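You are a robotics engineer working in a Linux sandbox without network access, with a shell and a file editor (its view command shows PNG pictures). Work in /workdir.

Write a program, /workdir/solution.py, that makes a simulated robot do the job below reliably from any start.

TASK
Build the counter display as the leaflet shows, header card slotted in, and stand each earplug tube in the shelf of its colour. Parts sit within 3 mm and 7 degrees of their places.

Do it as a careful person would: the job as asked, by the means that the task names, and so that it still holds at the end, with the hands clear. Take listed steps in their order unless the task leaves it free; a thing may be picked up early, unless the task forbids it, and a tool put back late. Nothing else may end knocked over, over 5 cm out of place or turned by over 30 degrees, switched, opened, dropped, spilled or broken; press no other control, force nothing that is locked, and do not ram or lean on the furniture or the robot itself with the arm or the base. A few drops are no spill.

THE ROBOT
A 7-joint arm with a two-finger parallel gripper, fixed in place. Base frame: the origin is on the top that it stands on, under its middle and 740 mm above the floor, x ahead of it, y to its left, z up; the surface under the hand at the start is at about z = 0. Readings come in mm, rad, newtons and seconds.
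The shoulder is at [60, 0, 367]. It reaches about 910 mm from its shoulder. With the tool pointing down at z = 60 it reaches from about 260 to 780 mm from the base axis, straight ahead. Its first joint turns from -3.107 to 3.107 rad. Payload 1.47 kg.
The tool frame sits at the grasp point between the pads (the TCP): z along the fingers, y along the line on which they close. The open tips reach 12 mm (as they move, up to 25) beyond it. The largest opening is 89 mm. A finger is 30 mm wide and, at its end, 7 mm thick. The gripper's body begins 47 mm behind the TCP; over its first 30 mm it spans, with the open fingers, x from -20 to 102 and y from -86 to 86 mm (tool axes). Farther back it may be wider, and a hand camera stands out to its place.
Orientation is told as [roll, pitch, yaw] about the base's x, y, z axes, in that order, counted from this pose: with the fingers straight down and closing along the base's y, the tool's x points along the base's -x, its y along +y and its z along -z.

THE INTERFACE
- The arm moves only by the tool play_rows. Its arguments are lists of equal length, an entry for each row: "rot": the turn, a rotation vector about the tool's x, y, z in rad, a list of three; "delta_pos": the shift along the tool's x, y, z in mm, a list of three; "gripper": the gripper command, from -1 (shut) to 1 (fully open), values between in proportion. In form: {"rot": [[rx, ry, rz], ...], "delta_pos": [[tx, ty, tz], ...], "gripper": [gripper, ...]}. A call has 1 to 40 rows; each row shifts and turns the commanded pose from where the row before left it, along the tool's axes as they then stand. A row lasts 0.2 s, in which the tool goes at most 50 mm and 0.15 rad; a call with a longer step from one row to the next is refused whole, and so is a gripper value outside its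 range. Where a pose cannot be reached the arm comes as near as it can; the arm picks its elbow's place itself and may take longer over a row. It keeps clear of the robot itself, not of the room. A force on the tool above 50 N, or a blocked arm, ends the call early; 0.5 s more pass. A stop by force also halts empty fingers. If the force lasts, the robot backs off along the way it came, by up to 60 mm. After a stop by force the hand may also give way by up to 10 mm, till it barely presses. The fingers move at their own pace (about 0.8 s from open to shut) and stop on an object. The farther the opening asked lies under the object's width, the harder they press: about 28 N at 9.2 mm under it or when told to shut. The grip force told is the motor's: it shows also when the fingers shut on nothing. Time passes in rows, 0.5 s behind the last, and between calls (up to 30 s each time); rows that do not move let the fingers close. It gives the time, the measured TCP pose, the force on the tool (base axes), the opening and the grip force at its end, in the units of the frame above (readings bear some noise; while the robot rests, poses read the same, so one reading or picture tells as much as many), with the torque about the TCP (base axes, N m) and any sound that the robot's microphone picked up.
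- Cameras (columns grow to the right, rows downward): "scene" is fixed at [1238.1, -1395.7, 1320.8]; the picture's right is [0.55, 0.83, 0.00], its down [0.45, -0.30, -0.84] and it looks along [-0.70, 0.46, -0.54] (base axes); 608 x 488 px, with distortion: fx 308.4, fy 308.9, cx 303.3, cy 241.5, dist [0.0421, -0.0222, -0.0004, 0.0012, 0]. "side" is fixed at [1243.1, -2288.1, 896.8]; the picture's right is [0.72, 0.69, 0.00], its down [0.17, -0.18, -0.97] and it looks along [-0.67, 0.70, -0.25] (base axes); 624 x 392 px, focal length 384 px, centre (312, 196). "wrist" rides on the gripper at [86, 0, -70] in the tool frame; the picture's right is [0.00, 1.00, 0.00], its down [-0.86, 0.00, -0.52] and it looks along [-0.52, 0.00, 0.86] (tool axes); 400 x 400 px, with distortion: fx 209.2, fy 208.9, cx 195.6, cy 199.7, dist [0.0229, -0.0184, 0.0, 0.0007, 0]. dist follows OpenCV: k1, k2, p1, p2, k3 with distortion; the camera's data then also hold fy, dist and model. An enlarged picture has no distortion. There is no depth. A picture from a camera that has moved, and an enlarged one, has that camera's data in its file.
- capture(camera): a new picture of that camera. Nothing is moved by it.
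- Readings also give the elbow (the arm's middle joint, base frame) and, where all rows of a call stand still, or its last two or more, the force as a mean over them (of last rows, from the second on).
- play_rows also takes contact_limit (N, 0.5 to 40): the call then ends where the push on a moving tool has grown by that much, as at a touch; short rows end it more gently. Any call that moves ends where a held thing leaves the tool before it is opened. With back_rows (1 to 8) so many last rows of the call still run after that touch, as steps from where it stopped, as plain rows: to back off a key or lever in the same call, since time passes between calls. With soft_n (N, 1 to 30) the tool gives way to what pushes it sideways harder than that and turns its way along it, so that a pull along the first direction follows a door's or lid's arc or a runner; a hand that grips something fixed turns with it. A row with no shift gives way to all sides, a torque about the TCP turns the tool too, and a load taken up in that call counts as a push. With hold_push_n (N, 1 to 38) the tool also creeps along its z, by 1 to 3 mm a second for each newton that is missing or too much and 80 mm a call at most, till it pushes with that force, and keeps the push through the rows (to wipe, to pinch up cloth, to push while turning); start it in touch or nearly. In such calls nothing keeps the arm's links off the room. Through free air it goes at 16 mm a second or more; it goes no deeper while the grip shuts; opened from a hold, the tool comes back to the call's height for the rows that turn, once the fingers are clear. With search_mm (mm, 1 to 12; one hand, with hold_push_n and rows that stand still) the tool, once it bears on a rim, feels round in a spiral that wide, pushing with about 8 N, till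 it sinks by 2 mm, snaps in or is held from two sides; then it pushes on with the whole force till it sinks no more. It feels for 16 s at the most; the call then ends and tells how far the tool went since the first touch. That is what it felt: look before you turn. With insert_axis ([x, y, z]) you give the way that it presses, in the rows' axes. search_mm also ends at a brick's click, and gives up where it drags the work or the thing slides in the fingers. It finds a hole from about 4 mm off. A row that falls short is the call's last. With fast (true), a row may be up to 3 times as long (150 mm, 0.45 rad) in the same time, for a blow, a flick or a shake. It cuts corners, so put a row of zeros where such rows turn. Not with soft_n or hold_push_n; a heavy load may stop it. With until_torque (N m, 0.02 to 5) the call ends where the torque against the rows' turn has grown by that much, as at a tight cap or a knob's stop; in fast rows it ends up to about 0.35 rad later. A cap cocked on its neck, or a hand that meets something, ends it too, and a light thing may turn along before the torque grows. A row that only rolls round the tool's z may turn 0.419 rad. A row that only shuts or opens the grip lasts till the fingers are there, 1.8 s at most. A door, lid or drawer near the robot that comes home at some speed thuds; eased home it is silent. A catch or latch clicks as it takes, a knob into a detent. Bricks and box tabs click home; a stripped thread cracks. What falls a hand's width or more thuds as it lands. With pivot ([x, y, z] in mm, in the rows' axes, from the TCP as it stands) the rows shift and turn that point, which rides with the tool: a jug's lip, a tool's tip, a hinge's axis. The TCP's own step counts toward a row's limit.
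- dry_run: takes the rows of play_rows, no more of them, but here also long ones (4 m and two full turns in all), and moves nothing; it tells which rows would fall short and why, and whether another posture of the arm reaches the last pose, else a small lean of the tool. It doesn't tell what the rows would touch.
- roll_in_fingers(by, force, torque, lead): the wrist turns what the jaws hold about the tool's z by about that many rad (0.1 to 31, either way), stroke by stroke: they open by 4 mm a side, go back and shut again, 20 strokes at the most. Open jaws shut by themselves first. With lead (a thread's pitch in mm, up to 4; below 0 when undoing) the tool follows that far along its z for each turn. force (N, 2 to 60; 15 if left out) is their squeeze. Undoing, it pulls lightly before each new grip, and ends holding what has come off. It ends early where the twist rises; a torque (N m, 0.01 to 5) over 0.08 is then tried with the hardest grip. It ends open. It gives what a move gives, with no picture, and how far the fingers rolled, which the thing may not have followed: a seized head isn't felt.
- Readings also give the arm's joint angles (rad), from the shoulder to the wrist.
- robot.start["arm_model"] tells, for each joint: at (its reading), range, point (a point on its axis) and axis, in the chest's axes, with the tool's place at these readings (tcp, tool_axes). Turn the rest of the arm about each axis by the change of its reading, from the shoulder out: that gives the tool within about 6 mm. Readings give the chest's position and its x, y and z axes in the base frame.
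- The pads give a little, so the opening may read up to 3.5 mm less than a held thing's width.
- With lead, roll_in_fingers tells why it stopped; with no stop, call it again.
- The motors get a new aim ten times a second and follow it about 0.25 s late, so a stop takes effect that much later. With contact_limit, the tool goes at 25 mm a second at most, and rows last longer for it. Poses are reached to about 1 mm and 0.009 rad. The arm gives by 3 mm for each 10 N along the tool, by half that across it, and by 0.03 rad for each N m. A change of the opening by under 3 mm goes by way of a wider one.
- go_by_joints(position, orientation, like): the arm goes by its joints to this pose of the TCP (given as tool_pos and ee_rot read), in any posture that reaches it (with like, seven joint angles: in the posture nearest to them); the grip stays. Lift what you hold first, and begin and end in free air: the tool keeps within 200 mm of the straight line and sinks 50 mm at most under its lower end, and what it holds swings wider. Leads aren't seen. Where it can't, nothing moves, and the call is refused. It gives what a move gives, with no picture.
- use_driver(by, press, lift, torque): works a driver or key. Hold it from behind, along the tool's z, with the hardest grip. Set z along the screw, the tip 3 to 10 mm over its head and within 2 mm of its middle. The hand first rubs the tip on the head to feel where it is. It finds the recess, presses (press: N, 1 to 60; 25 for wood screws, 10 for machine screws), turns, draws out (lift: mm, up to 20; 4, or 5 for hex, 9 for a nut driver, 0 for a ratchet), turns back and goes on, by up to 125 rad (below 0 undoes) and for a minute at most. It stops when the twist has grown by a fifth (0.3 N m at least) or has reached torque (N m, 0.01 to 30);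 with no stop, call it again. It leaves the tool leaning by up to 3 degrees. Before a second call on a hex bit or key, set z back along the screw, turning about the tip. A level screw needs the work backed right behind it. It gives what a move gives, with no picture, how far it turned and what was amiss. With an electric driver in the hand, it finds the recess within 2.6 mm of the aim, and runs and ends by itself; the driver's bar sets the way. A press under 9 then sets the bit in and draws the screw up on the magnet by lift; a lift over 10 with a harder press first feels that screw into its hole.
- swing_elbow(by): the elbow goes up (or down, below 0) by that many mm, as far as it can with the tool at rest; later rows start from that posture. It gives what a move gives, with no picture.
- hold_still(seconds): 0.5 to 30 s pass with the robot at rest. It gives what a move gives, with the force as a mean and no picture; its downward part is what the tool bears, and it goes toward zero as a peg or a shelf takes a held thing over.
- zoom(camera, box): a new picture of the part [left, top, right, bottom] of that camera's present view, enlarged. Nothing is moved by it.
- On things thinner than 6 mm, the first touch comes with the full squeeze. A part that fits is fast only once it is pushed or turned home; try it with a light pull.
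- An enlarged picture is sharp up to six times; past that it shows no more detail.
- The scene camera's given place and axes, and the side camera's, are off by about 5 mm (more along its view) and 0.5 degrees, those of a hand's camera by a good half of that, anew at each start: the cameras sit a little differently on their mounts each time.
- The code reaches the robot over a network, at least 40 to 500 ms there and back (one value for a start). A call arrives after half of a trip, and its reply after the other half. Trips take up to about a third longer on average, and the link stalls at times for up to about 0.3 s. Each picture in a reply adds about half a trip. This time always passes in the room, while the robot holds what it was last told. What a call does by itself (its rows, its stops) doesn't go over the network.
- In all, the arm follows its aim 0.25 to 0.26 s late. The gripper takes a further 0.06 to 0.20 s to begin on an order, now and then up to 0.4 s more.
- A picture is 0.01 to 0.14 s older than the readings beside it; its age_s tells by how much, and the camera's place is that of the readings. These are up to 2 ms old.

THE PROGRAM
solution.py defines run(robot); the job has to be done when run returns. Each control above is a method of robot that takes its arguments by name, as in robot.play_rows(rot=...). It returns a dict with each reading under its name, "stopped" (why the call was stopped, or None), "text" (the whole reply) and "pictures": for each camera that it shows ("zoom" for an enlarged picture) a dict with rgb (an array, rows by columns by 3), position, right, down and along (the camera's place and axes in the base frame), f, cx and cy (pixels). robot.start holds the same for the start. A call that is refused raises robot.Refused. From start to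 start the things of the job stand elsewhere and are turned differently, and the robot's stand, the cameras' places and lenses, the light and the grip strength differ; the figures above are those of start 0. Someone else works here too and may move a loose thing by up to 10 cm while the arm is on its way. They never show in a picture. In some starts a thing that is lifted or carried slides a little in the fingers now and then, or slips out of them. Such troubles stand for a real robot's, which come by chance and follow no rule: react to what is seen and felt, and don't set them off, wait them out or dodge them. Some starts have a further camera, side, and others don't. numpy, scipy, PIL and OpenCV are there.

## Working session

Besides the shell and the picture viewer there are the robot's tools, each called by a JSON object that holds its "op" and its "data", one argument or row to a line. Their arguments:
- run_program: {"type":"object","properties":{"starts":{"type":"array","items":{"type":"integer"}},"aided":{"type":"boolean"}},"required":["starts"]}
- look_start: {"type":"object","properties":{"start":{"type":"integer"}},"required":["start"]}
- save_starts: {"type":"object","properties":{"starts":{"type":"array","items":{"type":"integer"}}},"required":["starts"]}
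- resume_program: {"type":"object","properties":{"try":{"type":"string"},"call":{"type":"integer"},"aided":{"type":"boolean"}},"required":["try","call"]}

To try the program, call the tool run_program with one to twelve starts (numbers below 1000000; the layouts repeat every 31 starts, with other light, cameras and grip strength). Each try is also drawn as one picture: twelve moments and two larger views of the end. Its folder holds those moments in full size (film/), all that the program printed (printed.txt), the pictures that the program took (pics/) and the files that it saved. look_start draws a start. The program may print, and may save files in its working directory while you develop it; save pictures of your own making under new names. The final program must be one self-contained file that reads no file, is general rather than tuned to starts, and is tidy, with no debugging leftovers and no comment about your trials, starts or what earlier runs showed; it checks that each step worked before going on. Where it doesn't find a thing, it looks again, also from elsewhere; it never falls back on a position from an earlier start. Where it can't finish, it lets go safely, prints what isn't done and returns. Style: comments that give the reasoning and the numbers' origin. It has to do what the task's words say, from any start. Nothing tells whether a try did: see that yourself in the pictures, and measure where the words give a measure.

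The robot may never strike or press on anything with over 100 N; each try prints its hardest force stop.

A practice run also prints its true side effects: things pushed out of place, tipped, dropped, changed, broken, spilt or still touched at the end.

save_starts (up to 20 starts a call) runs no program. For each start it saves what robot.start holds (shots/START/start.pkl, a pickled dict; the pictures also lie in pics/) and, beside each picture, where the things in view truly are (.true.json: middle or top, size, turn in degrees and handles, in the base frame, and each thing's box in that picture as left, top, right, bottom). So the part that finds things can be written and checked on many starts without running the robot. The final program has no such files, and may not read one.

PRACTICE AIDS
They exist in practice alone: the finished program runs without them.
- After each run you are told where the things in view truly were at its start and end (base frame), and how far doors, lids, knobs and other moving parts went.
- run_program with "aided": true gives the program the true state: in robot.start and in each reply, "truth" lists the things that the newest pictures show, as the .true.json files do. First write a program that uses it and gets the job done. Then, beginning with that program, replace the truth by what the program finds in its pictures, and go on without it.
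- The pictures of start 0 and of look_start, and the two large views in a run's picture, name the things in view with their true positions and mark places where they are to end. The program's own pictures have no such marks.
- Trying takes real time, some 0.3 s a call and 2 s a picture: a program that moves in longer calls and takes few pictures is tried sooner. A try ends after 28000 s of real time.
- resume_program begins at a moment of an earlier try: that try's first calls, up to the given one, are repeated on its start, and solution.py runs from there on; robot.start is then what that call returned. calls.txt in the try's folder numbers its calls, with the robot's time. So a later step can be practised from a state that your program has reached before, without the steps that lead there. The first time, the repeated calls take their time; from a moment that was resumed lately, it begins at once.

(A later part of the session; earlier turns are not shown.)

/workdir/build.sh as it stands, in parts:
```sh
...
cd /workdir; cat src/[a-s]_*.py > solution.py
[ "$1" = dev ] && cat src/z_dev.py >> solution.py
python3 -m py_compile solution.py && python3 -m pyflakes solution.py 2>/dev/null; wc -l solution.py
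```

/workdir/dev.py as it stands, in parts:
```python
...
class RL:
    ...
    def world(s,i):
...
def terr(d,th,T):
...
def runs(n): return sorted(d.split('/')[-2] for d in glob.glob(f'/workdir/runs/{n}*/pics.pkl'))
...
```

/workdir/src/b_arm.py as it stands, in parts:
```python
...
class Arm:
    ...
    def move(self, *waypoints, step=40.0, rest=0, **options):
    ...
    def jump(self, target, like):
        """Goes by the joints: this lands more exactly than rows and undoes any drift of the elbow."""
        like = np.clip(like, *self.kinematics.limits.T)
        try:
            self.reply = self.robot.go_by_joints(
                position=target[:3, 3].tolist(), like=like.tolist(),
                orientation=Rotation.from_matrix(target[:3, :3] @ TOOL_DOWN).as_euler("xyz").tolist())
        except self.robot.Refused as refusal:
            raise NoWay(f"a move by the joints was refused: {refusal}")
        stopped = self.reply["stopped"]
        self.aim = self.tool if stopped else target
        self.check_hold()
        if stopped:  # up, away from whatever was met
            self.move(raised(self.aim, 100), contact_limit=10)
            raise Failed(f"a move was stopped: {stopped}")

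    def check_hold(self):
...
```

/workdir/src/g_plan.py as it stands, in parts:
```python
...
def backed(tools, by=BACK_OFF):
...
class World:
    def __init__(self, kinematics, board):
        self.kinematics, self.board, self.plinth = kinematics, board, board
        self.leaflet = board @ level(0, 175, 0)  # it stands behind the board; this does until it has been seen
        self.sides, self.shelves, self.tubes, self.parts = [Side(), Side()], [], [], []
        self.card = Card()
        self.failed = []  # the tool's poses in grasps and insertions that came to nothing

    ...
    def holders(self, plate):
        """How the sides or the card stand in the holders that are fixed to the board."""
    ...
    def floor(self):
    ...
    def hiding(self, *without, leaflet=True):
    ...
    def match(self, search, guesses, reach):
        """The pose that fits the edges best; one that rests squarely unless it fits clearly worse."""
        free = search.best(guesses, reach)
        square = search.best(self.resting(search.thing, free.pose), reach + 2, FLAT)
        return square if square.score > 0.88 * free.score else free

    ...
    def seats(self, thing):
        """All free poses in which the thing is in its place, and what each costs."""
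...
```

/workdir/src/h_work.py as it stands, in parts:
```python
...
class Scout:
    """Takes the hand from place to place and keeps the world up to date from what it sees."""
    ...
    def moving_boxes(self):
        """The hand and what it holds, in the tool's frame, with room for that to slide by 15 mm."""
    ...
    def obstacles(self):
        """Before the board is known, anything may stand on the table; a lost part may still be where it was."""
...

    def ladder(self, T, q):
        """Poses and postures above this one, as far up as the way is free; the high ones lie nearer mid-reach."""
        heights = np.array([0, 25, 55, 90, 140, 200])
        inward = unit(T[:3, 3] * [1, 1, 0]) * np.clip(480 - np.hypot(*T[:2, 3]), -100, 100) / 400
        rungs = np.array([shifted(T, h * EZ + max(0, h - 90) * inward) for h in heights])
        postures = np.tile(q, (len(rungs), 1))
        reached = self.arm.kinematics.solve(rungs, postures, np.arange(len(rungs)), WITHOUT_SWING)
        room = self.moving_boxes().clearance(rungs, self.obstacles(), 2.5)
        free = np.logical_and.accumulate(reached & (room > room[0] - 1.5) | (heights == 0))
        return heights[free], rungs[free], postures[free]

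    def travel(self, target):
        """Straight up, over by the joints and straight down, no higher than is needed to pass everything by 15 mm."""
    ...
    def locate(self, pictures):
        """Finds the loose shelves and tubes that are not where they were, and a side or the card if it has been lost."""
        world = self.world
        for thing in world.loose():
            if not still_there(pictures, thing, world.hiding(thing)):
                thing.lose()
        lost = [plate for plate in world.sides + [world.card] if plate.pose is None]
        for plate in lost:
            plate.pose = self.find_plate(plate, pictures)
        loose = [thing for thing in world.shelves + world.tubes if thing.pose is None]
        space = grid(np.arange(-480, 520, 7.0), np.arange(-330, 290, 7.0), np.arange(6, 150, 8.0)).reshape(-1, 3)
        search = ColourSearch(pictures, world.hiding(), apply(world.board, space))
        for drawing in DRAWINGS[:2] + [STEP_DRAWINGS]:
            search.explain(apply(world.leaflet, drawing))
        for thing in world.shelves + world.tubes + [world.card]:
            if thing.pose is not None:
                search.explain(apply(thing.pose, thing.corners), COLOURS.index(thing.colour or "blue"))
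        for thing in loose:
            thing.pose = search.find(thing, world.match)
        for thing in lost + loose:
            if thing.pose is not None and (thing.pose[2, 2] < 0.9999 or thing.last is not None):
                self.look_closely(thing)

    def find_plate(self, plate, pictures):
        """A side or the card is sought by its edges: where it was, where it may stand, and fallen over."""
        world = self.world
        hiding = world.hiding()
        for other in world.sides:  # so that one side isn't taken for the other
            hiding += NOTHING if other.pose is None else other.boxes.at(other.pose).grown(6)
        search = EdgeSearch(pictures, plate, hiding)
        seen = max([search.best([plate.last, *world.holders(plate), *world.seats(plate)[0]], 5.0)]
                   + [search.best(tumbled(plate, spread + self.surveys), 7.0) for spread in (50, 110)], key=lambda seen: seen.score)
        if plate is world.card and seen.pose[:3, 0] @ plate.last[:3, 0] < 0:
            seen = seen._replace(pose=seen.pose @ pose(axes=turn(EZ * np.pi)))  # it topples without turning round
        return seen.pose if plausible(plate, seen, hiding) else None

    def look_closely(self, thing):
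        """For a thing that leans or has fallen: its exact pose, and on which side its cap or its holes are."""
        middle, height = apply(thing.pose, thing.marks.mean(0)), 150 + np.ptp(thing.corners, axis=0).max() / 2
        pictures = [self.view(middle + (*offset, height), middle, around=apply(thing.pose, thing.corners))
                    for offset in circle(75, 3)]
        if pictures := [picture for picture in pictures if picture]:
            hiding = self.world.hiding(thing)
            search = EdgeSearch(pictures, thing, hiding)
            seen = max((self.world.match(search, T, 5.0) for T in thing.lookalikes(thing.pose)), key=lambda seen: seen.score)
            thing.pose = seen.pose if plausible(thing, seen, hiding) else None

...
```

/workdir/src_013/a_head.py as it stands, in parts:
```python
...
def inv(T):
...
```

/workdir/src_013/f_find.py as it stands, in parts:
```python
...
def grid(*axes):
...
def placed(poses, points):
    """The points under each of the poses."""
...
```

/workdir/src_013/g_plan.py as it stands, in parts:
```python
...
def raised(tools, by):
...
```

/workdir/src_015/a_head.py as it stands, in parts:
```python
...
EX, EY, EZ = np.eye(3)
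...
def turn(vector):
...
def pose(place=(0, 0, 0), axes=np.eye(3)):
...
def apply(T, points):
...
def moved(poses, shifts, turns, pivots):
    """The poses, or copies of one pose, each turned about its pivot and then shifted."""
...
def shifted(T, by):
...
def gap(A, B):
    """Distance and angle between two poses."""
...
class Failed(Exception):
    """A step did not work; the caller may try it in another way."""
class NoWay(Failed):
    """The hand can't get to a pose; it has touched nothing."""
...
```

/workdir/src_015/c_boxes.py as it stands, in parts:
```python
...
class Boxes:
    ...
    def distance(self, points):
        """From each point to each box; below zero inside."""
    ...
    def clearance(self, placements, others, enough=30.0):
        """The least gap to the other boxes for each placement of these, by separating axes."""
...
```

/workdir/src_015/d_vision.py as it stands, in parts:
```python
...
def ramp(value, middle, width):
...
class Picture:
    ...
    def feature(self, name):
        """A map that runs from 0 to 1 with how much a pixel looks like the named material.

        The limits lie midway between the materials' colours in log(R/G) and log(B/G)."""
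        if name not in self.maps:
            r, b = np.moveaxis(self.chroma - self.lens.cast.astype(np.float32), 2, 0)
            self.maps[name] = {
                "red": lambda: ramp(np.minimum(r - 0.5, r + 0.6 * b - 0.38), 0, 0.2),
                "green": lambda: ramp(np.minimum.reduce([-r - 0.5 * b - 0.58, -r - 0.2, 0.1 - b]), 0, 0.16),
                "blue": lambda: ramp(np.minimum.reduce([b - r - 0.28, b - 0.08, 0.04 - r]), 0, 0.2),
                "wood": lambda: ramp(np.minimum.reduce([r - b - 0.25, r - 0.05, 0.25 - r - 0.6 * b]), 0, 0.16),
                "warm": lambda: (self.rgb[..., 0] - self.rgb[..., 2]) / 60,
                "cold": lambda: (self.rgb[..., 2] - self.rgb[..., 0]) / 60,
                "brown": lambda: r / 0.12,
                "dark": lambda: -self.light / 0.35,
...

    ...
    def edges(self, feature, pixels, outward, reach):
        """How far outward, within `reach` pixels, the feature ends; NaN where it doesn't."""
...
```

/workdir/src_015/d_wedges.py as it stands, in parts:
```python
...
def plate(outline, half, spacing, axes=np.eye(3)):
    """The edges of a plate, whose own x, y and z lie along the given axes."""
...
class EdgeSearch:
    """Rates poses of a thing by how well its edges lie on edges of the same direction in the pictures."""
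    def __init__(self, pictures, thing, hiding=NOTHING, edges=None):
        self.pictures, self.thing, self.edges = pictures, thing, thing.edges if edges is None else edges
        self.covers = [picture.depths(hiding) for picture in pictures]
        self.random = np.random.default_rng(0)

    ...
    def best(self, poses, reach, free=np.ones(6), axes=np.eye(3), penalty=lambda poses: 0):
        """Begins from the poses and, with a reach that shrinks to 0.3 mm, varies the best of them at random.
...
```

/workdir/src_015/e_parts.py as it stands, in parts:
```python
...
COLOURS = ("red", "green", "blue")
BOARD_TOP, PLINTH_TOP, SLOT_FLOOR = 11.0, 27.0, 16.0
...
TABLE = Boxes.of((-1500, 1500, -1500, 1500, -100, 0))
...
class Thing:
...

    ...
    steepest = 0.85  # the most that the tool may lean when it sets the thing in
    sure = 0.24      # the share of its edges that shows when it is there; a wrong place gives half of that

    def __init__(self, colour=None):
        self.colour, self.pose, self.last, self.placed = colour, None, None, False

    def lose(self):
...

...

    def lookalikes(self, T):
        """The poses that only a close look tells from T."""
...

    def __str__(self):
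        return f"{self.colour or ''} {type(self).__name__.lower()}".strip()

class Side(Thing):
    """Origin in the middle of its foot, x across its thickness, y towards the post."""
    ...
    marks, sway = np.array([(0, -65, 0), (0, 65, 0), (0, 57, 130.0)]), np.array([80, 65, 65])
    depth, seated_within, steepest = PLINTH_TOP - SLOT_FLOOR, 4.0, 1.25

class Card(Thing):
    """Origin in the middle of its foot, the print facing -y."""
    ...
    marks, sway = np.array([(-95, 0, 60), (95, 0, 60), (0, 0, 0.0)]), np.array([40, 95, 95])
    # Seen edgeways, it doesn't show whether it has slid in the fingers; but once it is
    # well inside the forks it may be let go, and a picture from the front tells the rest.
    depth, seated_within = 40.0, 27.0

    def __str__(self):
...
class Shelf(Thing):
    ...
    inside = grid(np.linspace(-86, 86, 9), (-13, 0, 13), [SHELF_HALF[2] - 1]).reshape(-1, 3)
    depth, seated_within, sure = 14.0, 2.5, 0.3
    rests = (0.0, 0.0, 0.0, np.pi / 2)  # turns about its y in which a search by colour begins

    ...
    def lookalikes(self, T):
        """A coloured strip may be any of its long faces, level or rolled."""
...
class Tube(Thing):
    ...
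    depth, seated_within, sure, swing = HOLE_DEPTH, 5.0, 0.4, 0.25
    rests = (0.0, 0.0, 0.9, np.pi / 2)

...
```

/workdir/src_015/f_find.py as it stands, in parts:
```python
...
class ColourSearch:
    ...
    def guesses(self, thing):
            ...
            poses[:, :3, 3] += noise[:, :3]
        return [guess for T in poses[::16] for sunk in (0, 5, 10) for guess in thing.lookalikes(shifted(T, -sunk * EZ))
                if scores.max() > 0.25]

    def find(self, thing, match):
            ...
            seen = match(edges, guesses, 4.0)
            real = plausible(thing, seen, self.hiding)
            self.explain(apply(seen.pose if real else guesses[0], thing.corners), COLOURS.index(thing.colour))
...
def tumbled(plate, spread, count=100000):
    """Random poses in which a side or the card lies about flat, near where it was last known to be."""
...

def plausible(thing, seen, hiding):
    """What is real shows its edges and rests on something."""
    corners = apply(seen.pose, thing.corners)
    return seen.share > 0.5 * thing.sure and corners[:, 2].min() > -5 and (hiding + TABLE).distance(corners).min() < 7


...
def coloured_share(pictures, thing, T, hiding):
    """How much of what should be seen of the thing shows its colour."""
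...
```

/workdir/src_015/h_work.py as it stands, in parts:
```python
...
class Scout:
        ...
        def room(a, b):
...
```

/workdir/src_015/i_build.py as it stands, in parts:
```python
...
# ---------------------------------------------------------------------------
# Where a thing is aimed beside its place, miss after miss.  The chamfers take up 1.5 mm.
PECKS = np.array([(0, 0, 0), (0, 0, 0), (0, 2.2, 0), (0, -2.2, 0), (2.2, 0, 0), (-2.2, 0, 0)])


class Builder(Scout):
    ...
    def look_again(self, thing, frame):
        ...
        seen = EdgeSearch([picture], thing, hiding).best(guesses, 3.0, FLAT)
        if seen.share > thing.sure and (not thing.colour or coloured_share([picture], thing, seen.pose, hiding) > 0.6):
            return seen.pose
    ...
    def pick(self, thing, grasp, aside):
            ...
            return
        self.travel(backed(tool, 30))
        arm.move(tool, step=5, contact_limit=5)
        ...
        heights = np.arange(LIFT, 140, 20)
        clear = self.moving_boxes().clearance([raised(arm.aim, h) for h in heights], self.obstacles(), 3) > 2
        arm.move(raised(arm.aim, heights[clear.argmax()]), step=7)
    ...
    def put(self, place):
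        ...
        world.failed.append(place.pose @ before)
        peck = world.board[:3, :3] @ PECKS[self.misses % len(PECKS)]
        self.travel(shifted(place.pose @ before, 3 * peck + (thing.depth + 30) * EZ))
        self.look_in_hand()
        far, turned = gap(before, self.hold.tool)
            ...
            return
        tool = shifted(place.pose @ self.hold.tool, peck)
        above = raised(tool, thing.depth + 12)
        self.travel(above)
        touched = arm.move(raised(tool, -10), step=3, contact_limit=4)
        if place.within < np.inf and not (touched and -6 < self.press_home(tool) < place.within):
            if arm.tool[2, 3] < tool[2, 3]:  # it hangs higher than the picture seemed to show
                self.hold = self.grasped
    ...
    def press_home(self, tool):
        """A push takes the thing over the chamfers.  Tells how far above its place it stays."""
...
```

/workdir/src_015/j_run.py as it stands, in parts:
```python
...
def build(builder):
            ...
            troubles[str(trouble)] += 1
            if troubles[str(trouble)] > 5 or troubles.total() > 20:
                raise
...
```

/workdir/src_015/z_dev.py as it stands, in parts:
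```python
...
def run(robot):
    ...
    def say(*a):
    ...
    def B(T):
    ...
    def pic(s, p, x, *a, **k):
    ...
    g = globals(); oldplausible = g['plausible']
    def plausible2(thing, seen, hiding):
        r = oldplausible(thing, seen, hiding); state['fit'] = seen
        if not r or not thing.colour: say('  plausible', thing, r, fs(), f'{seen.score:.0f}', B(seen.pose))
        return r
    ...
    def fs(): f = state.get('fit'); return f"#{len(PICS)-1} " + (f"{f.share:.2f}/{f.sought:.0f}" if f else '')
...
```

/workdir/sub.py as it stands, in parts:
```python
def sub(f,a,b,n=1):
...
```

View /workdir/v/a.png

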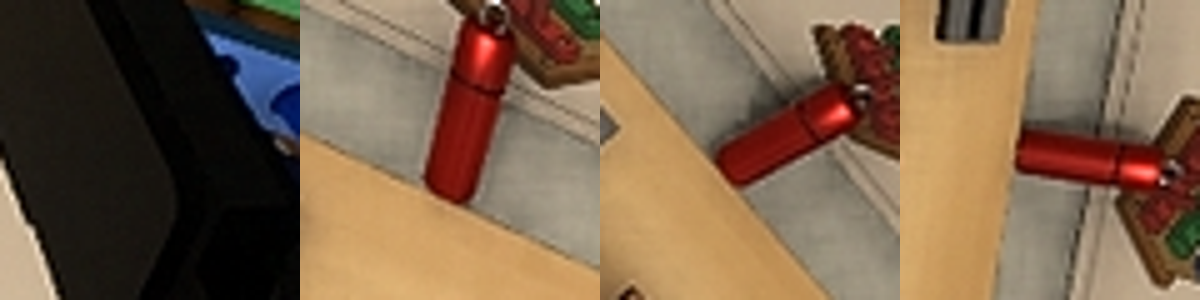

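```bash
cd /workdir && cat > t.py <<'E'
from sub import sub
sub('b_arm.py','''        if stopped:  # up, away from whatever was met
            self.move(raised(self.aim, 100), contact_limit=10)
            raise Failed(f"a move was stopped: {stopped}")
''','''        self.check_arrival(stopped, target)

    def glide(self, *waypoints):
        """Goes along straight lines through free air."""
        self.check_arrival(self.move(*waypoints), waypoints[-1])

    def check_arrival(self, stopped, target):
        if stopped:  # up, away from whatever was met
            self.move(raised(self.aim, 100), contact_limit=10)
            raise Failed(f"a move was stopped: {stopped}")
        if gap(self.tool, target)[0] > 6:
            raise NoWay("the arm fell short of a pose")
''')
sub('h_work.py','''    def ladder(self, T, q):''','''    def room(self, tools, enough):
        """How far the hand and its load stay from everything, for each of the tool's poses."""
        return self.moving_boxes().clearance(tools, self.obstacles(), enough)

    def ladder(self, T, q):''')
sub('h_work.py','room = self.moving_boxes().clearance(rungs, self.obstacles(), 2.5)','room = self.room(rungs, 2.5)')
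sub('i_build.py','self.travel(backed(tool, 30))','arm.jump(backed(tool, 30), arm.joints)')
sub('i_build.py','clear = self.moving_boxes().clearance([raised(arm.aim, h) for h in heights], self.obstacles(), 3) > 2','clear = self.room([raised(arm.aim, h) for h in heights], 3) > 2')
sub('i_build.py','''# Where a thing is aimed beside its place, miss after miss.  The chamfers take up 1.5 mm.
PECKS = np.array([(0, 0, 0), (0, 0, 0), (0, 2.2, 0), (0, -2.2, 0), (2.2, 0, 0), (-2.2, 0, 0)])
''','''# Where a thing is aimed beside its place, miss after miss: a spiral that leaves no
# point within 3.5 mm farther from an aim than the 1.5 mm that the chamfers take up.
PECKS = np.array([1.2 * np.sqrt(k) * turn(2.4 * k * EZ) @ EX for k in (0, *range(8))])
''')
sub('i_build.py','''        peck = world.board[:3, :3] @ PECKS[self.misses % len(PECKS)]
        self.travel(shifted(place.pose @ before, 3 * peck + (thing.depth + 30) * EZ))
''','''        clear = thing.depth + thing.unseen_slide + 12
        hovers = [shifted(place.pose @ before, world.board[:3, :3] @ (0, y, clear + 18)) for y in (0, -8)]  # off the posts
        self.travel(hovers[self.room(hovers, 10).argmax()])
''')
sub('i_build.py','''        tool = shifted(place.pose @ self.hold.tool, peck)
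        above = raised(tool, thing.depth + 12)
        self.travel(above)
        touched = arm.move(raised(tool, -10), step=3, contact_limit=4)
        if place.within < np.inf and not (touched and -6 < self.press_home(tool) < place.within):
''','''        tool = shifted(place.pose @ self.hold.tool, world.board[:3, :3] @ PECKS[self.misses % len(PECKS)])
        above = raised(tool, clear)
        arm.jump(above, arm.joints)
        touched = arm.move(raised(tool, -10), step=3, contact_limit=4)
        # If it stops early wherever it is aimed, it may have slid unseen: the inspection will tell.
        within = place.within + thing.unseen_slide * (self.misses >= len(PECKS))
        if within < np.inf and not (touched and -6 < self.press_home(tool) < within):
''')
sub('e_parts.py','''    sure = 0.24      # the share of its edges that shows when it is there; a wrong place gives half of that

    def __init__(self, colour=None):''','''    sure = 0.3       # the share of its edges that shows when it is there; a wrong place gives half of that
    unseen_slide = 0.0

    def __init__(self, colour):''')
sub('e_parts.py','''        return f"{self.colour or ''} {type(self).__name__.lower()}".strip()''','''        return f"{self.colour} {type(self).__name__.lower()}"''')
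sub('e_parts.py','''    # Seen edgeways, it doesn't show whether it has slid in the fingers; but once it is
    # well inside the forks it may be let go, and a picture from the front tells the rest.
    depth, seated_within = 40.0, 27.0
''','''    inside = grid(np.linspace(-80, 80, 9), [0], (18, 26, 72, 76)).reshape(-1, 3)  # between the lines of print
    depth, seated_within = 40.0, 3.5
    unseen_slide = 23.0  # the hand's camera sees it edgeways, and can't tell how far down it hangs
''')
sub('e_parts.py','''    depth, seated_within, steepest = PLINTH_TOP - SLOT_FLOOR, 4.0, 1.25''','''    inside = np.array([(0, y, z) for y in np.linspace(-55, 55, 8) for z in (8, 30 + 0.5 * y)])
    depth, seated_within, steepest = PLINTH_TOP - SLOT_FLOOR, 4.0, 1.25''')
sub('e_parts.py','depth, seated_within, sure = 14.0, 2.5, 0.3','depth, seated_within = 14.0, 2.5')
sub('d_vision.py','''                "warm": lambda''','''                "navy": lambda: ramp(np.minimum(np.median(self.light) - self.light - 0.5, b - r + 0.1), 0, 0.2),
                "warm": lambda''')
sub('g_plan.py','''[Side(), Side()], [], [], []
        self.card = Card()''','''[Side("wood"), Side("wood")], [], [], []
        self.card = Card("navy")''')
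sub('h_work.py','''COLOURS.index(thing.colour or "blue"))''','''COLOURS.index(thing.colour.replace("navy", "blue")))''')
sub('i_build.py','(not thing.colour or coloured_share([picture], thing, seen.pose, hiding) > 0.6)','coloured_share([picture], thing, seen.pose, hiding) > 0.5')
sub('d_wedges.py','''        self.pictures, self.thing, self.edges = pictures, thing, thing.edges if edges is None else edges
''','''        self.pictures, self.thing, self.hiding = pictures, thing, hiding
        self.edges = thing.edges if edges is None else edges
''')
sub('f_find.py','''def plausible(thing, seen, hiding):
    """What is real shows its edges and rests on something."""
    corners = apply(seen.pose, thing.corners)
    return seen.share > 0.5 * thing.sure and corners[:, 2].min() > -5 and (hiding + TABLE).distance(corners).min() < 7
''','''def plausible(search, seen):
    """What is real shows its edges and its colour, and rests on something."""
    thing, points = search.thing, apply(seen.pose, search.thing.edges[:, :3])
    return (seen.share > 0.6 * thing.sure and points[:, 2].min() > -5 and (search.hiding + TABLE).distance(points).min() < 7
            and coloured_share(search.pictures, thing, seen.pose, search.hiding) > 0.45)
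''')
sub('f_find.py','real = plausible(thing, seen, self.hiding)','real = plausible(edges, seen)')
sub('f_find.py','''        return [guess for T in poses[::16] for sunk in (0, 5, 10) for guess in thing.lookalikes(shifted(T, -sunk * EZ))
                if scores.max() > 0.25]''','''        # The patch may be too high, since nothing is seen from below, and cut short by something of its colour.
        return [guess for T in poses[::16] for sunk, along in itertools.product((0, 5, 10), (0, -8, 8, -16, 16))
                for guess in thing.lookalikes(shifted(T, along * T[:3, :3] @ thing.length - sunk * EZ)) if scores.max() > 0.25]''')
sub('e_parts.py','''    rests = (0.0, 0.0, 0.0, np.pi / 2)  # turns about its y in which a search by colour begins''','''    length, rests = EX, (0.0, 0.0, 0.0, np.pi / 2)  # its long axis; turns about y in which a search by colour begins''')
sub('e_parts.py','''    rests = (0.0, 0.0, 0.9, np.pi / 2)''','''    length, rests = EZ, (0.0, 0.0, 0.9, np.pi / 2)''')
sub('g_plan.py','''        free = search.best(guesses, reach)
''','''        def sunk(poses):
            depths = self.floor.distance(placed(poses, search.thing.corners[::1 + len(search.thing.corners) // 20]))
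            return 3 * np.minimum(depths.min((1, 2)) + 2, 0) ** 2

        free = search.best(guesses, reach, penalty=sunk)
''')
sub('h_work.py','''        seen = max([search.best([plate.last, *world.holders(plate), *world.seats(plate)[0]], 5.0)]
                   + [search.best(tumbled(plate, spread + self.surveys), 7.0) for spread in (50, 110)], key=lambda seen: seen.score)
        if plate''','''        standing = np.array([plate.last, *world.holders(plate), *world.seats(plate)[0]]).repeat(600, 0)
        noise = search.random.normal(size=(2, len(standing), 3)) * search.random.uniform(size=(len(standing), 1))
        standing = moved(standing, 10 * noise[0], 0.12 * noise[1], placed(standing, plate.marks).mean(1))
        fits = [search.best(standing, 4.0)] + [search.best(tumbled(plate, spread + self.surveys), 7.0) for spread in (50, 110)]
        if not (seen := max((seen for seen in fits if plausible(search, seen)), key=lambda seen: seen.score, default=None)):
            return None
        if plate''')
sub('h_work.py','return seen.pose if plausible(plate, seen, hiding) else None','return seen.pose')
sub('h_work.py','''            hiding = self.world.hiding(thing)
            search = EdgeSearch(pictures, thing, hiding)
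''','''            search = EdgeSearch(pictures, thing, self.world.hiding(thing))
''')
sub('h_work.py','thing.pose = seen.pose if plausible(thing, seen, hiding) else None','thing.pose = seen.pose if plausible(search, seen) else None')
sub('j_run.py','troubles[str(trouble)] > 5 or troubles.total() > 20','troubles[str(trouble)] > 7 or troubles.total() > 25')
sub('z_dev.py','''    def plausible2(thing, seen, hiding):
        r = oldplausible(thing, seen, hiding); state['fit'] = seen
        if not r or not thing.colour: say('  plausible', thing, r, fs(), f'{seen.score:.0f}', B(seen.pose))''','''    def plausible2(search, seen):
        r = oldplausible(search, seen); state['fit'] = seen; thing = search.thing
        if not r or thing.colour not in COLOURS: say('  plausible', thing, r, fs(), f'{seen.score:.0f} col {coloured_share(search.pictures, thing, seen.pose, search.hiding):.2f}', B(seen.pose))''')
E
python3 t.py; ./build.sh dev
cat > loc.py <<'E'
from dev import *
# offline check of the first locate of logged runs against the truth
def first(run,verbose=True):
    r=RL(run);i0=[i for i,d in enumerate(r.L) if d['world'] and d['world'][3]][0]
    w=r.world(i0);Bi=inv(w.board);d=r.L[i0]
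    for t in w.shelves+w.tubes: t.pose=None
    P=[]
    for i in range(i0):
        if i in range(11,15): continue
        p=r.pic(i);p.lens.mount,p.lens.cast=d['mount'],d['cast'];P.append(p)
    s=Scout.__new__(Scout);s.world=w;s.surveys=0;s.look_closely=lambda t:None
    t0=time.time();s.locate(P);t0=time.time()-t0
    tr={}
    for x in r.L[:i0]:
        for t in x['truth'] or []: tr[t['name'],tuple(np.round(t['centre'],-1))]=t
    tr=dict(truth=list(tr.values()));o=[]
    for t in w.shelves+w.tubes:
        if t.pose is None: o.append(f'{t} NONE');continue
        e,a,b=min((terr(tr,t,T) for T in ([t.pose,t.pose@pose(axes=turn(EX*np.pi))] if t in w.tubes else [t.pose])),key=lambda x:np.linalg.norm(x[0]))
        if np.linalg.norm(e)>2.5 or abs(min(a,180-a)-min(b,180-b))>6: o.append(f'{t} {apply(Bi,t.pose[:3,3]).round()} e{e.round(1)} {a:.0f}/{b}')
    print(run,len(P),f'{t0:.0f}s',o,flush=True)
if __name__=='__main__':
    for n in sys.argv[1:]:
        for run in runs(n): first(run)
E
(python3 loc.py 015 > o0.txt 2>&1 &) ; python3 loc.py 014 > o1.txt 2>&1; sleep 20; cat o0.txt o1.txt | cut -c1-250
```

```text
1968 solution.py
015_start104 11 22s []
015_start107 11 25s ['blue tube [367. -12.  12.] e[0.  1.2 3. ] 97/90']
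015_start112 11 20s []
015_start117 11 23s []
015_start120 11 23s []
015_start121 11 26s ['green tube [ 237. -162.    9.] e[ 1.8  2.  -0. ] 90/90']
014_start105 11 23s []
014_start117 11 22s []
014_start121 11 25s ['red tube [ 11. 166.  21.] e[-0.   0.2  1.7] 46/54']
014_start96 11 24s ['green tube [314. 166.  11.] e[ 1.1 -0.6  1.4] 100/90']
014_start98 11 24s []
014_start99 11 23s []
```

```bash
cd /workdir && python3 feas.py 27 | cut -c1-600; python3 lint.py | head
```

```text
27 34 NONE blue tube [217. 168.   9.]
undefined []
unused ['__add__']
long [1059, 1117, 1263, 1661, 1727]
```

{"op": "run_program", "data": {
  "starts": [104,107,112,120,121,63,67,68,82,80],
  "aided": true
}}

```text
start 104: the program ran to its end; ended at 1781 s after 1309 calls; force stops 0; side effects: none; picture: runs/016_start104/film.png
truly, at the start (base frame, mm): stepped side middle [280.0, 50.0, 76.0], turned -90.0 degrees; display shelf middle [304.0, -365.0, 19.0], turned 96.0 degrees; earplug tube middle [301.0, -485.0, 27.0], turned -38.0 degrees; display shelf middle [380.0, -345.0, 19.0], turned -90.0 degrees; earplug tube middle [89.0, -476.0, 27.0], turned -93.0 degrees; earplug tube middle [233.0, -490.0, 9.0], turned 6.0 degrees; display shelf middle [240.0, -345.0, 19.0], turned -90.0 degrees; earplug tube middle [102.0, -454.0, 9.0], turned 90.0 degrees; earplug tube middle [446.0, -17.0, 18.0], turned -153.0 degrees; earplug tube middle [142.0, -394.0, 38.0], turned -92.0 degrees; header card middle [392.0, 90.0, 51.0], turned -90.0 degrees; yellow pyjama top middle [230.0, -766.0, 28.0], its own corners (two of the hem, then the upper outer ends) [[167.0, -748.0, 2.0], [196.0, -836.0, 2.0], [226.0, -863.0, 1.0], [187.0, -683.0, 1.0]], the middle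 of its top edge [334.0, -791.0, 14.0], 21% lying open; folded pyjama top middle [488.0, -715.0, 42.0], turned 72.0 degrees; display plinth middle [280.0, -120.0, 19.0], turned -90.0 degrees; folded pyjama top middle [481.0, -715.0, 21.0], turned 70.0 degrees
truly, at the end (base frame, mm): stepped side middle [280.0, -45.0, 81.0], turned -90.0 degrees; stepped side middle [280.0, -195.0, 81.0], turned -90.0 degrees; display shelf middle [234.0, -120.0, 47.0], turned 90.0 degrees; earplug tube middle [234.0, -160.0, 70.0], turned -44.0 degrees; earplug tube middle [234.0, -119.0, 70.0], turned 163.0 degrees; earplug tube middle [234.0, -80.0, 70.0], turned -73.0 degrees; display shelf middle [272.0, -120.0, 72.0], turned 90.0 degrees; earplug tube middle [273.0, -120.0, 95.0], turned -128.0 degrees; earplug tube middle [271.0, -80.0, 95.0], turned -67.0 degrees; earplug tube middle [271.0, -160.0, 95.0], turned 144.0 degrees; display shelf middle [310.0, -120.0, 97.0], turned 90.0 degrees; earplug tube middle [310.0, -161.0, 120.0], turned 19.0 degrees; earplug tube middle [437.0, -265.0, 9.0], turned -2.0 degrees; earplug tube middle [309.0, -80.0, 120.0], turned 54.0 degrees; header card middle [337.0, -120.0, 134.0], turned -90.0 degrees; display plinth middle [280.0, -120.0, 19.0], turned -90.0 degrees
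Stopped: there is no way to grasp the blue tube.
Not in place: blue tube

start 107: the program ran to its end; ended at 1315 s after 883 calls; force stops 0; side effects: none; picture: runs/016_start107/film.png
truly, at the start (base frame, mm): stepped side middle [247.0, 148.0, 76.0], turned -45.0 degrees; stepped side middle [304.0, 92.0, 76.0], turned -45.0 degrees; display shelf middle [605.0, -166.0, 19.0], turned -45.0 degrees; earplug tube middle [576.0, -211.0, 38.0], turned -146.0 degrees; earplug tube middle [386.0, 103.0, 38.0], turned -50.0 degrees; earplug tube middle [463.0, 167.0, 22.0], turned 141.0 degrees; display shelf middle [671.0, -138.0, 19.0], turned -49.0 degrees; earplug tube middle [616.0, -374.0, 27.0], turned 98.0 degrees; earplug tube middle [232.0, -122.0, 27.0], turned 98.0 degrees; display shelf middle [517.0, -374.0, 8.0], turned 133.0 degrees; earplug tube middle [677.0, -300.0, 9.0], turned -145.0 degrees; earplug tube middle [570.0, -358.0, 38.0], turned 178.0 degrees; header card middle [355.0, 199.0, 51.0], turned -45.0 degrees; display plinth middle [424.0, -28.0, 19.0], turned -45.0 degrees; display board middle [424.0, -28.0, 12.0], turned -45.0 degrees
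truly, at the end (base frame, mm): stepped side middle [371.0, 24.0, 81.0], turned -45.0 degrees; stepped side middle [477.0, -82.0, 81.0], turned -45.0 degrees; display shelf middle [391.0, -62.0, 47.0], turned 135.0 degrees; earplug tube middle [363.0, -34.0, 70.0], turned -146.0 degrees; earplug tube middle [419.0, -90.0, 70.0], turned 37.0 degrees; earplug tube middle [392.0, -62.0, 70.0], turned 147.0 degrees; display shelf middle [418.0, -35.0, 72.0], turned 135.0 degrees; earplug tube middle [446.0, -64.0, 95.0], turned -13.0 degrees; earplug tube middle [390.0, -7.0, 95.0], turned -140.0 degrees; earplug tube middle [418.0, -35.0, 95.0], turned -146.0 degrees; display shelf middle [445.0, -8.0, 97.0], turned -45.0 degrees; earplug tube middle [473.0, -37.0, 120.0], turned 3.0 degrees; earplug tube middle [444.0, -9.0, 120.0], turned 143.0 degrees; earplug tube middle [416.0, 20.0, 120.0], turned 8.0 degrees; header card middle [464.0, 11.0, 134.0], turned -45.0 degrees; display plinth middle [424.0, -29.0, 19.0], turned -45.0 degrees
The display is built and filled.

start 112: the program ran to its end; ended at 921 s after 504 calls; force stops 0; side effects: none; picture: runs/016_start112/film.png
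truly, at the start (base frame, mm): stepped side middle [280.0, 130.0, 76.0], turned -90.0 degrees; stepped side middle [280.0, 50.0, 76.0], turned -90.0 degrees; display shelf middle [310.0, -345.0, 19.0], turned -90.0 degrees; earplug tube middle [207.0, -501.0, 27.0], turned -140.0 degrees; earplug tube middle [254.0, 84.0, 38.0], turned 142.0 degrees; earplug tube middle [273.0, 193.0, 38.0], turned 0.0 degrees; display shelf middle [361.0, -405.0, 19.0], turned -93.0 degrees; earplug tube middle [334.0, 94.0, 38.0], turned -65.0 degrees; earplug tube middle [419.0, -410.0, 38.0], turned 44.0 degrees; earplug tube middle [442.0, -357.0, 27.0], turned 78.0 degrees; display shelf middle [110.0, -473.0, 8.0], turned 99.0 degrees; earplug tube middle [170.0, -377.0, 38.0], turned -90.0 degrees; earplug tube middle [220.0, 185.0, 38.0], turned -8.0 degrees; earplug tube middle [392.0, -123.0, 38.0], turned 167.0 degrees; header card middle [392.0, 90.0, 51.0], turned -90.0 degrees; display leaflet middle [551.0, -79.0, 133.0], turned -88.0 degrees
truly, at the end (base frame, mm): stepped side middle [279.0, -45.0, 81.0], turned -90.0 degrees; stepped side middle [280.0, -195.0, 81.0], turned -90.0 degrees; display shelf middle [233.0, -120.0, 47.0], turned 90.0 degrees; earplug tube middle [233.0, -160.0, 70.0], turned 109.0 degrees; earplug tube middle [233.0, -81.0, 70.0], turned 74.0 degrees; earplug tube middle [233.0, -120.0, 70.0], turned -148.0 degrees; display shelf middle [271.0, -120.0, 72.0], turned 90.0 degrees; earplug tube middle [270.0, -79.0, 95.0], turned -15.0 degrees; earplug tube middle [271.0, -160.0, 95.0], turned 168.0 degrees; earplug tube middle [270.0, -120.0, 95.0], turned -106.0 degrees; display shelf middle [309.0, -120.0, 97.0], turned 90.0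 degrees; earplug tube middle [308.0, -81.0, 120.0], turned -146.0 degrees; earplug tube middle [309.0, -120.0, 120.0], turned 16.0 degrees; earplug tube middle [308.0, -160.0, 120.0], turned -48.0 degrees; header card middle [336.0, -120.0, 134.0], turned -90.0 degrees; display plinth middle [280.0, -120.0, 19.0], turned -90.0 degrees
The display is built and filled.

start 120: the program ran to its end; ended at 894 s after 603 calls; force stops 0; side effects: none; picture: runs/016_start120/film.png
truly, at the start (base frame, mm): stepped side middle [270.0, 130.0, 76.0], turned 0.0 degrees; stepped side middle [350.0, 130.0, 76.0], turned 0.0 degrees; display shelf middle [745.0, 160.0, 19.0], turned 0.0 degrees; earplug tube middle [861.0, -32.0, 27.0], turned -10.0 degrees; earplug tube middle [233.0, 71.0, 38.0], turned -25.0 degrees; earplug tube middle [484.0, 236.0, 38.0], turned 17.0 degrees; display shelf middle [745.0, 230.0, 19.0], turned 0.0 degrees; earplug tube middle [284.0, 20.0, 38.0], turned 0.0 degrees; earplug tube middle [740.0, 298.0, 9.0], turned 178.0 degrees; earplug tube middle [448.0, 23.0, 38.0], turned 157.0 degrees; display shelf middle [745.0, 90.0, 19.0], turned 0.0 degrees; earplug tube middle [635.0, 295.0, 24.0], turned 84.0 degrees; earplug tube middle [457.0, -69.0, 27.0], turned -7.0 degrees; earplug tube middle [595.0, 261.0, 38.0], turned 28.0 degrees; header card middle [310.0, 242.0, 51.0], turned 0.0 degrees; display plinth middle [520.0, 130.0, 19.0], turned 0.0 degrees
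truly, at the end (base frame, mm): stepped side middle [446.0, 129.0, 81.0], turned 0.0 degrees; stepped side middle [596.0, 129.0, 81.0], turned 0.0 degrees; display shelf middle [522.0, 83.0, 47.0], turned 0.0 degrees; earplug tube middle [482.0, 82.0, 70.0], turned 82.0 degrees; earplug tube middle [522.0, 82.0, 70.0], turned -136.0 degrees; earplug tube middle [562.0, 82.0, 70.0], turned -156.0 degrees; display shelf middle [521.0, 121.0, 72.0], turned 0.0 degrees; earplug tube middle [481.0, 120.0, 95.0], turned 140.0 degrees; earplug tube middle [521.0, 120.0, 95.0], turned 98.0 degrees; earplug tube middle [561.0, 120.0, 95.0], turned -157.0 degrees; display shelf middle [521.0, 159.0, 97.0], turned 0.0 degrees; earplug tube middle [521.0, 158.0, 120.0], turned 85.0 degrees; earplug tube middle [481.0, 158.0, 120.0], turned -15.0 degrees; earplug tube middle [561.0, 158.0, 120.0], turned 145.0 degrees; header card middle [520.0, 186.0, 134.0], turned 0.0 degrees; display plinth middle [521.0, 130.0, 19.0], turned 0.0 degrees
The display is built and filled.

start 121: the program ran to its end; ended at 1053 s after 639 calls; force stops 0; side effects: none; picture: runs/016_start121/film.png
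truly, at the start (base frame, mm): stepped side middle [247.0, 148.0, 76.0], turned -45.0 degrees; stepped side middle [304.0, 92.0, 76.0], turned -45.0 degrees; display shelf middle [605.0, -166.0, 19.0], turned -45.0 degrees; earplug tube middle [551.0, 83.0, 22.0], turned -117.0 degrees; display shelf middle [728.0, -176.0, 19.0], turned 138.0 degrees; earplug tube middle [274.0, 105.0, 38.0], turned -140.0 degrees; earplug tube middle [611.0, -402.0, 27.0], turned -87.0 degrees; earplug tube middle [473.0, -315.0, 9.0], turned 139.0 degrees; display shelf middle [555.0, -216.0, 19.0], turned -45.0 degrees; earplug tube middle [575.0, -357.0, 38.0], turned 124.0 degrees; earplug tube middle [390.0, 111.0, 38.0], turned -72.0 degrees; earplug tube middle [272.0, -127.0, 27.0], turned 81.0 degrees; header card middle [355.0, 199.0, 51.0], turned -45.0 degrees; display plinth middle [424.0, -28.0, 19.0], turned -45.0 degrees; display board middle [424.0, -28.0, 12.0], turned -45.0 degrees; display leaflet middle [655.0, 126.0, 133.0], turned -45.0 degrees
truly, at the end (base frame, mm): stepped side middle [371.0, 24.0, 81.0], turned -45.0 degrees; stepped side middle [477.0, -82.0, 81.0], turned -45.0 degrees; display shelf middle [391.0, -62.0, 47.0], turned -45.0 degrees; earplug tube middle [418.0, -91.0, 70.0], turned -154.0 degrees; earplug tube middle [390.0, -63.0, 70.0], turned 140.0 degrees; earplug tube middle [362.0, -34.0, 70.0], turned -150.0 degrees; display shelf middle [418.0, -36.0, 72.0], turned 135.0 degrees; earplug tube middle [446.0, -65.0, 95.0], turned 57.0 degrees; earplug tube middle [389.0, -8.0, 95.0], turned -66.0 degrees; earplug tube middle [418.0, -36.0, 95.0], turned -48.0 degrees; display shelf middle [444.0, -8.0, 97.0], turned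 -45.0 degrees; earplug tube middle [472.0, -38.0, 120.0], turned 55.0 degrees; earplug tube middle [444.0, -9.0, 120.0], turned 86.0 degrees; earplug tube middle [416.0, 20.0, 120.0], turned -26.0 degrees; header card middle [464.0, 11.0, 134.0], turned -45.0 degrees; display plinth middle [424.0, -29.0, 19.0], turned -45.0 degrees
The display is built and filled.

start 63: the program ran to its end; ended at 1068 s after 557 calls; force stops 0; side effects: none; picture: runs/016_start63/film.png
truly, at the start (base frame, mm): stepped side middle [220.0, 130.0, 76.0], turned 0.0 degrees; stepped side middle [300.0, 130.0, 76.0], turned 0.0 degrees; display shelf middle [695.0, 160.0, 19.0], turned 0.0 degrees; earplug tube middle [746.0, -67.0, 27.0], turned 117.0 degrees; display shelf middle [745.0, 227.0, 19.0], turned -12.0 degrees; earplug tube middle [344.0, 111.0, 38.0], turned -80.0 degrees; earplug tube middle [570.0, 245.0, 38.0], turned -97.0 degrees; earplug tube middle [602.0, 233.0, 38.0], turned 1.0 degrees; display shelf middle [843.0, 16.0, 8.0], turned 97.0 degrees; earplug tube middle [625.0, 118.0, 38.0], turned 132.0 degrees; earplug tube middle [424.0, 18.0, 38.0], turned -83.0 degrees; header card middle [260.0, 242.0, 51.0], turned 0.0 degrees; display plinth middle [470.0, 130.0, 19.0], turned 0.0 degrees; display board middle [470.0, 130.0, 12.0], turned 0.0 degrees; display leaflet middle [447.0, 397.0, 133.0], turned 1.0 degrees
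truly, at the end (base frame, mm): stepped side middle [395.0, 129.0, 81.0], turned 0.0 degrees; stepped side middle [545.0, 130.0, 81.0], turned 0.0 degrees; display shelf middle [470.0, 83.0, 47.0], turned 0.0 degrees; earplug tube middle [511.0, 83.0, 70.0], turned 148.0 degrees; earplug tube middle [471.0, 82.0, 70.0], turned 46.0 degrees; earplug tube middle [431.0, 82.0, 70.0], turned 65.0 degrees; display shelf middle [470.0, 121.0, 72.0], turned 0.0 degrees; earplug tube middle [471.0, 120.0, 95.0], turned 10.0 degrees; earplug tube middle [431.0, 120.0, 95.0], turned 142.0 degrees; earplug tube middle [510.0, 120.0, 95.0], turned -80.0 degrees; display shelf middle [470.0, 160.0, 97.0], turned -180.0 degrees; earplug tube middle [471.0, 160.0, 120.0], turned 180.0 degrees; earplug tube middle [431.0, 159.0, 120.0], turned -105.0 degrees; earplug tube middle [511.0, 161.0, 120.0], turned 147.0 degrees; header card middle [469.0, 186.0, 134.0], turned 0.0 degrees; display plinth middle [470.0, 130.0, 19.0], turned 0.0 degrees
The display is built and filled.

start 67: the program ran to its end; ended at 1368 s after 784 calls; force stops 0; side effects: none; picture: runs/016_start67/film.png
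truly, at the start (base frame, mm): stepped side middle [247.0, 148.0, 76.0], turned -45.0 degrees; stepped side middle [304.0, 92.0, 76.0], turned -45.0 degrees; display shelf middle [605.0, -166.0, 19.0], turned -45.0 degrees; earplug tube middle [619.0, -40.0, 38.0], turned 8.0 degrees; earplug tube middle [288.0, 39.0, 38.0], turned -145.0 degrees; display shelf middle [691.0, -258.0, 14.0], turned -135.0 degrees; earplug tube middle [275.0, -105.0, 27.0], turned -168.0 degrees; earplug tube middle [514.0, -342.0, 27.0], turned 105.0 degrees; earplug tube middle [325.0, 59.0, 38.0], turned -162.0 degrees; display shelf middle [555.0, -216.0, 19.0], turned -45.0 degrees; earplug tube middle [624.0, -388.0, 27.0], turned 50.0 degrees; earplug tube middle [373.0, 120.0, 38.0], turned -66.0 degrees; earplug tube middle [668.0, -134.0, 38.0], turned 18.0 degrees; header card middle [355.0, 199.0, 51.0], turned -45.0 degrees; display plinth middle [424.0, -28.0, 19.0], turned -45.0 degrees; display board middle [424.0, -28.0, 12.0], turned -45.0 degrees
truly, at the end (base frame, mm): stepped side middle [371.0, 24.0, 81.0], turned -45.0 degrees; stepped side middle [477.0, -82.0, 81.0], turned -45.0 degrees; display shelf middle [392.0, -61.0, 47.0], turned -45.0 degrees; earplug tube middle [363.0, -33.0, 70.0], turned -67.0 degrees; earplug tube middle [391.0, -62.0, 70.0], turned -80.0 degrees; earplug tube middle [420.0, -90.0, 70.0], turned -36.0 degrees; display shelf middle [418.0, -35.0, 72.0], turned -45.0 degrees; earplug tube middle [446.0, -63.0, 95.0], turned 121.0 degrees; earplug tube middle [390.0, -7.0, 95.0], turned 88.0 degrees; earplug tube middle [418.0, -35.0, 95.0], turned 31.0 degrees; display shelf middle [446.0, -8.0, 97.0], turned 135.0 degrees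; earplug tube middle [474.0, -37.0, 120.0], turned 95.0 degrees; earplug tube middle [417.0, 20.0, 120.0], turned 36.0 degrees; earplug tube middle [445.0, -8.0, 120.0], turned -65.0 degrees; header card middle [464.0, 11.0, 134.0], turned -45.0 degrees; display plinth middle [424.0, -28.0, 19.0], turned -45.0 degrees
The display is built and filled.

start 68: the program ran to its end; ended at 1288 s after 749 calls; force stops 0; side effects: none; picture: runs/016_start68/film.png
truly, at the start (base frame, mm): stepped side middle [280.0, -70.0, 76.0], turned -90.0 degrees; stepped side middle [280.0, -150.0, 76.0], turned -90.0 degrees; display shelf middle [310.0, -545.0, 19.0], turned -90.0 degrees; earplug tube middle [99.0, -668.0, 27.0], turned 104.0 degrees; earplug tube middle [345.0, -12.0, 38.0], turned 47.0 degrees; earplug tube middle [195.0, -199.0, 38.0], turned 138.0 degrees; display shelf middle [428.0, -331.0, 15.0], turned -90.0 degrees; earplug tube middle [236.0, -186.0, 38.0], turned -28.0 degrees; earplug tube middle [183.0, -710.0, 27.0], turned 91.0 degrees; earplug tube middle [331.0, -183.0, 38.0], turned 11.0 degrees; display shelf middle [242.0, -632.0, 19.0], turned 86.0 degrees; earplug tube middle [302.0, -674.0, 27.0], turned -110.0 degrees; earplug tube middle [262.0, -104.0, 38.0], turned 144.0 degrees; earplug tube middle [115.0, -608.0, 27.0], turned 84.0 degrees; header card middle [392.0, -110.0, 51.0], turned -90.0 degrees; display plinth middle [280.0, -320.0, 19.0], turned -90.0 degrees
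truly, at the end (base frame, mm): stepped side middle [278.0, -246.0, 81.0], turned -90.0 degrees; stepped side middle [279.0, -396.0, 81.0], turned -90.0 degrees; display shelf middle [232.0, -321.0, 47.0], turned -90.0 degrees; earplug tube middle [231.0, -320.0, 70.0], turned -177.0 degrees; earplug tube middle [231.0, -281.0, 70.0], turned 15.0 degrees; earplug tube middle [232.0, -361.0, 70.0], turned 136.0 degrees; display shelf middle [271.0, -321.0, 72.0], turned 90.0 degrees; earplug tube middle [271.0, -320.0, 95.0], turned 147.0 degrees; earplug tube middle [270.0, -281.0, 95.0], turned -129.0 degrees; earplug tube middle [271.0, -360.0, 95.0], turned -60.0 degrees; display shelf middle [309.0, -321.0, 97.0], turned -90.0 degrees; earplug tube middle [308.0, -282.0, 120.0], turned 7.0 degrees; earplug tube middle [310.0, -322.0, 120.0], turned 58.0 degrees; earplug tube middle [309.0, -362.0, 120.0], turned -135.0 degrees; header card middle [336.0, -321.0, 134.0], turned -90.0 degrees; display plinth middle [279.0, -321.0, 19.0], turned -90.0 degrees
The display is built and filled.

start 82: the program ran to its end; ended at 1243 s after 691 calls; force stops 0; side effects: none; picture: runs/016_start82/film.png
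truly, at the start (base frame, mm): stepped side middle [280.0, 130.0, 76.0], turned -90.0 degrees; stepped side middle [280.0, 50.0, 76.0], turned -90.0 degrees; display shelf middle [310.0, -345.0, 19.0], turned -90.0 degrees; earplug tube middle [404.0, -270.0, 38.0], turned 138.0 degrees; earplug tube middle [272.0, 16.0, 38.0], turned -85.0 degrees; earplug tube middle [391.0, -121.0, 38.0], turned -149.0 degrees; display shelf middle [225.0, -473.0, 14.0], turned -177.0 degrees; earplug tube middle [363.0, 187.0, 38.0], turned 171.0 degrees; earplug tube middle [409.0, -425.0, 38.0], turned 50.0 degrees; earplug tube middle [73.0, -382.0, 27.0], turned 49.0 degrees; display shelf middle [240.0, -345.0, 19.0], turned -90.0 degrees; earplug tube middle [453.0, -400.0, 27.0], turned -165.0 degrees; earplug tube middle [417.0, -335.0, 38.0], turned -33.0 degrees; header card middle [392.0, 90.0, 51.0], turned -90.0 degrees; display plinth middle [280.0, -120.0, 19.0], turned -90.0 degrees; display board middle [280.0, -120.0, 12.0], turned -90.0 degrees
truly, at the end (base frame, mm): stepped side middle [280.0, -45.0, 81.0], turned -90.0 degrees; stepped side middle [280.0, -195.0, 81.0], turned -90.0 degrees; display shelf middle [234.0, -119.0, 47.0], turned 90.0 degrees; earplug tube middle [234.0, -119.0, 70.0], turned 101.0 degrees; earplug tube middle [234.0, -159.0, 70.0], turned -161.0 degrees; earplug tube middle [234.0, -79.0, 70.0], turned 140.0 degrees; display shelf middle [271.0, -120.0, 72.0], turned 90.0 degrees; earplug tube middle [271.0, -160.0, 95.0], turned 57.0 degrees; earplug tube middle [271.0, -120.0, 95.0], turned -135.0 degrees; earplug tube middle [271.0, -80.0, 95.0], turned 49.0 degrees; display shelf middle [309.0, -120.0, 97.0],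 turned 90.0 degrees; earplug tube middle [309.0, -80.0, 120.0], turned -66.0 degrees; earplug tube middle [309.0, -120.0, 120.0], turned -30.0 degrees; earplug tube middle [309.0, -160.0, 120.0], turned 53.0 degrees; header card middle [337.0, -120.0, 134.0], turned -90.0 degrees; display plinth middle [280.0, -120.0, 19.0], turned -90.0 degrees
The display is built and filled.

start 80: the program ran to its end; ended at 967 s after 507 calls; force stops 0; side effects: none; picture: runs/016_start80/film.png
truly, at the start (base frame, mm): stepped side middle [70.0, 280.0, 76.0], turned 0.0 degrees; stepped side middle [150.0, 280.0, 76.0], turned 0.0 degrees; display shelf middle [545.0, 310.0, 19.0], turned 0.0 degrees; earplug tube middle [687.0, 284.0, 27.0], turned -30.0 degrees; display shelf middle [450.0, 406.0, 19.0], turned -4.0 degrees; earplug tube middle [546.0, 112.0, 9.0], turned -26.0 degrees; earplug tube middle [682.0, 185.0, 27.0], turned -72.0 degrees; display shelf middle [545.0, 240.0, 19.0], turned 0.0 degrees; earplug tube middle [580.0, 64.0, 9.0], turned -163.0 degrees; earplug tube middle [709.0, 139.0, 27.0], turned -140.0 degrees; header card middle [110.0, 392.0, 51.0], turned 0.0 degrees; display plinth middle [320.0, 280.0, 19.0], turned 0.0 degrees; display board middle [320.0, 280.0, 12.0], turned 0.0 degrees; display leaflet middle [339.0, 550.0, 133.0], turned 0.0 degrees
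truly, at the end (base frame, mm): stepped side middle [245.0, 279.0, 81.0], turned 0.0 degrees; stepped side middle [395.0, 279.0, 81.0], turned 0.0 degrees; display shelf middle [321.0, 233.0, 47.0], turned -180.0 degrees; earplug tube middle [360.0, 232.0, 70.0], turned -37.0 degrees; earplug tube middle [280.0, 232.0, 70.0], turned 110.0 degrees; earplug tube middle [320.0, 232.0, 70.0], turned 147.0 degrees; display shelf middle [320.0, 271.0, 72.0], turned -180.0 degrees; earplug tube middle [321.0, 270.0, 95.0], turned 38.0 degrees; earplug tube middle [280.0, 270.0, 95.0], turned 170.0 degrees; earplug tube middle [360.0, 270.0, 95.0], turned -172.0 degrees; display shelf middle [320.0, 309.0, 97.0], turned -180.0 degrees; earplug tube middle [360.0, 308.0, 120.0], turned -32.0 degrees; earplug tube middle [320.0, 308.0, 120.0], turned -36.0 degrees; earplug tube middle [281.0, 308.0, 120.0], turned 38.0 degrees; header card middle [320.0, 336.0, 134.0], turned 0.0 degrees; display plinth middle [320.0, 280.0, 19.0], turned 0.0 degrees
The display is built and filled.
```

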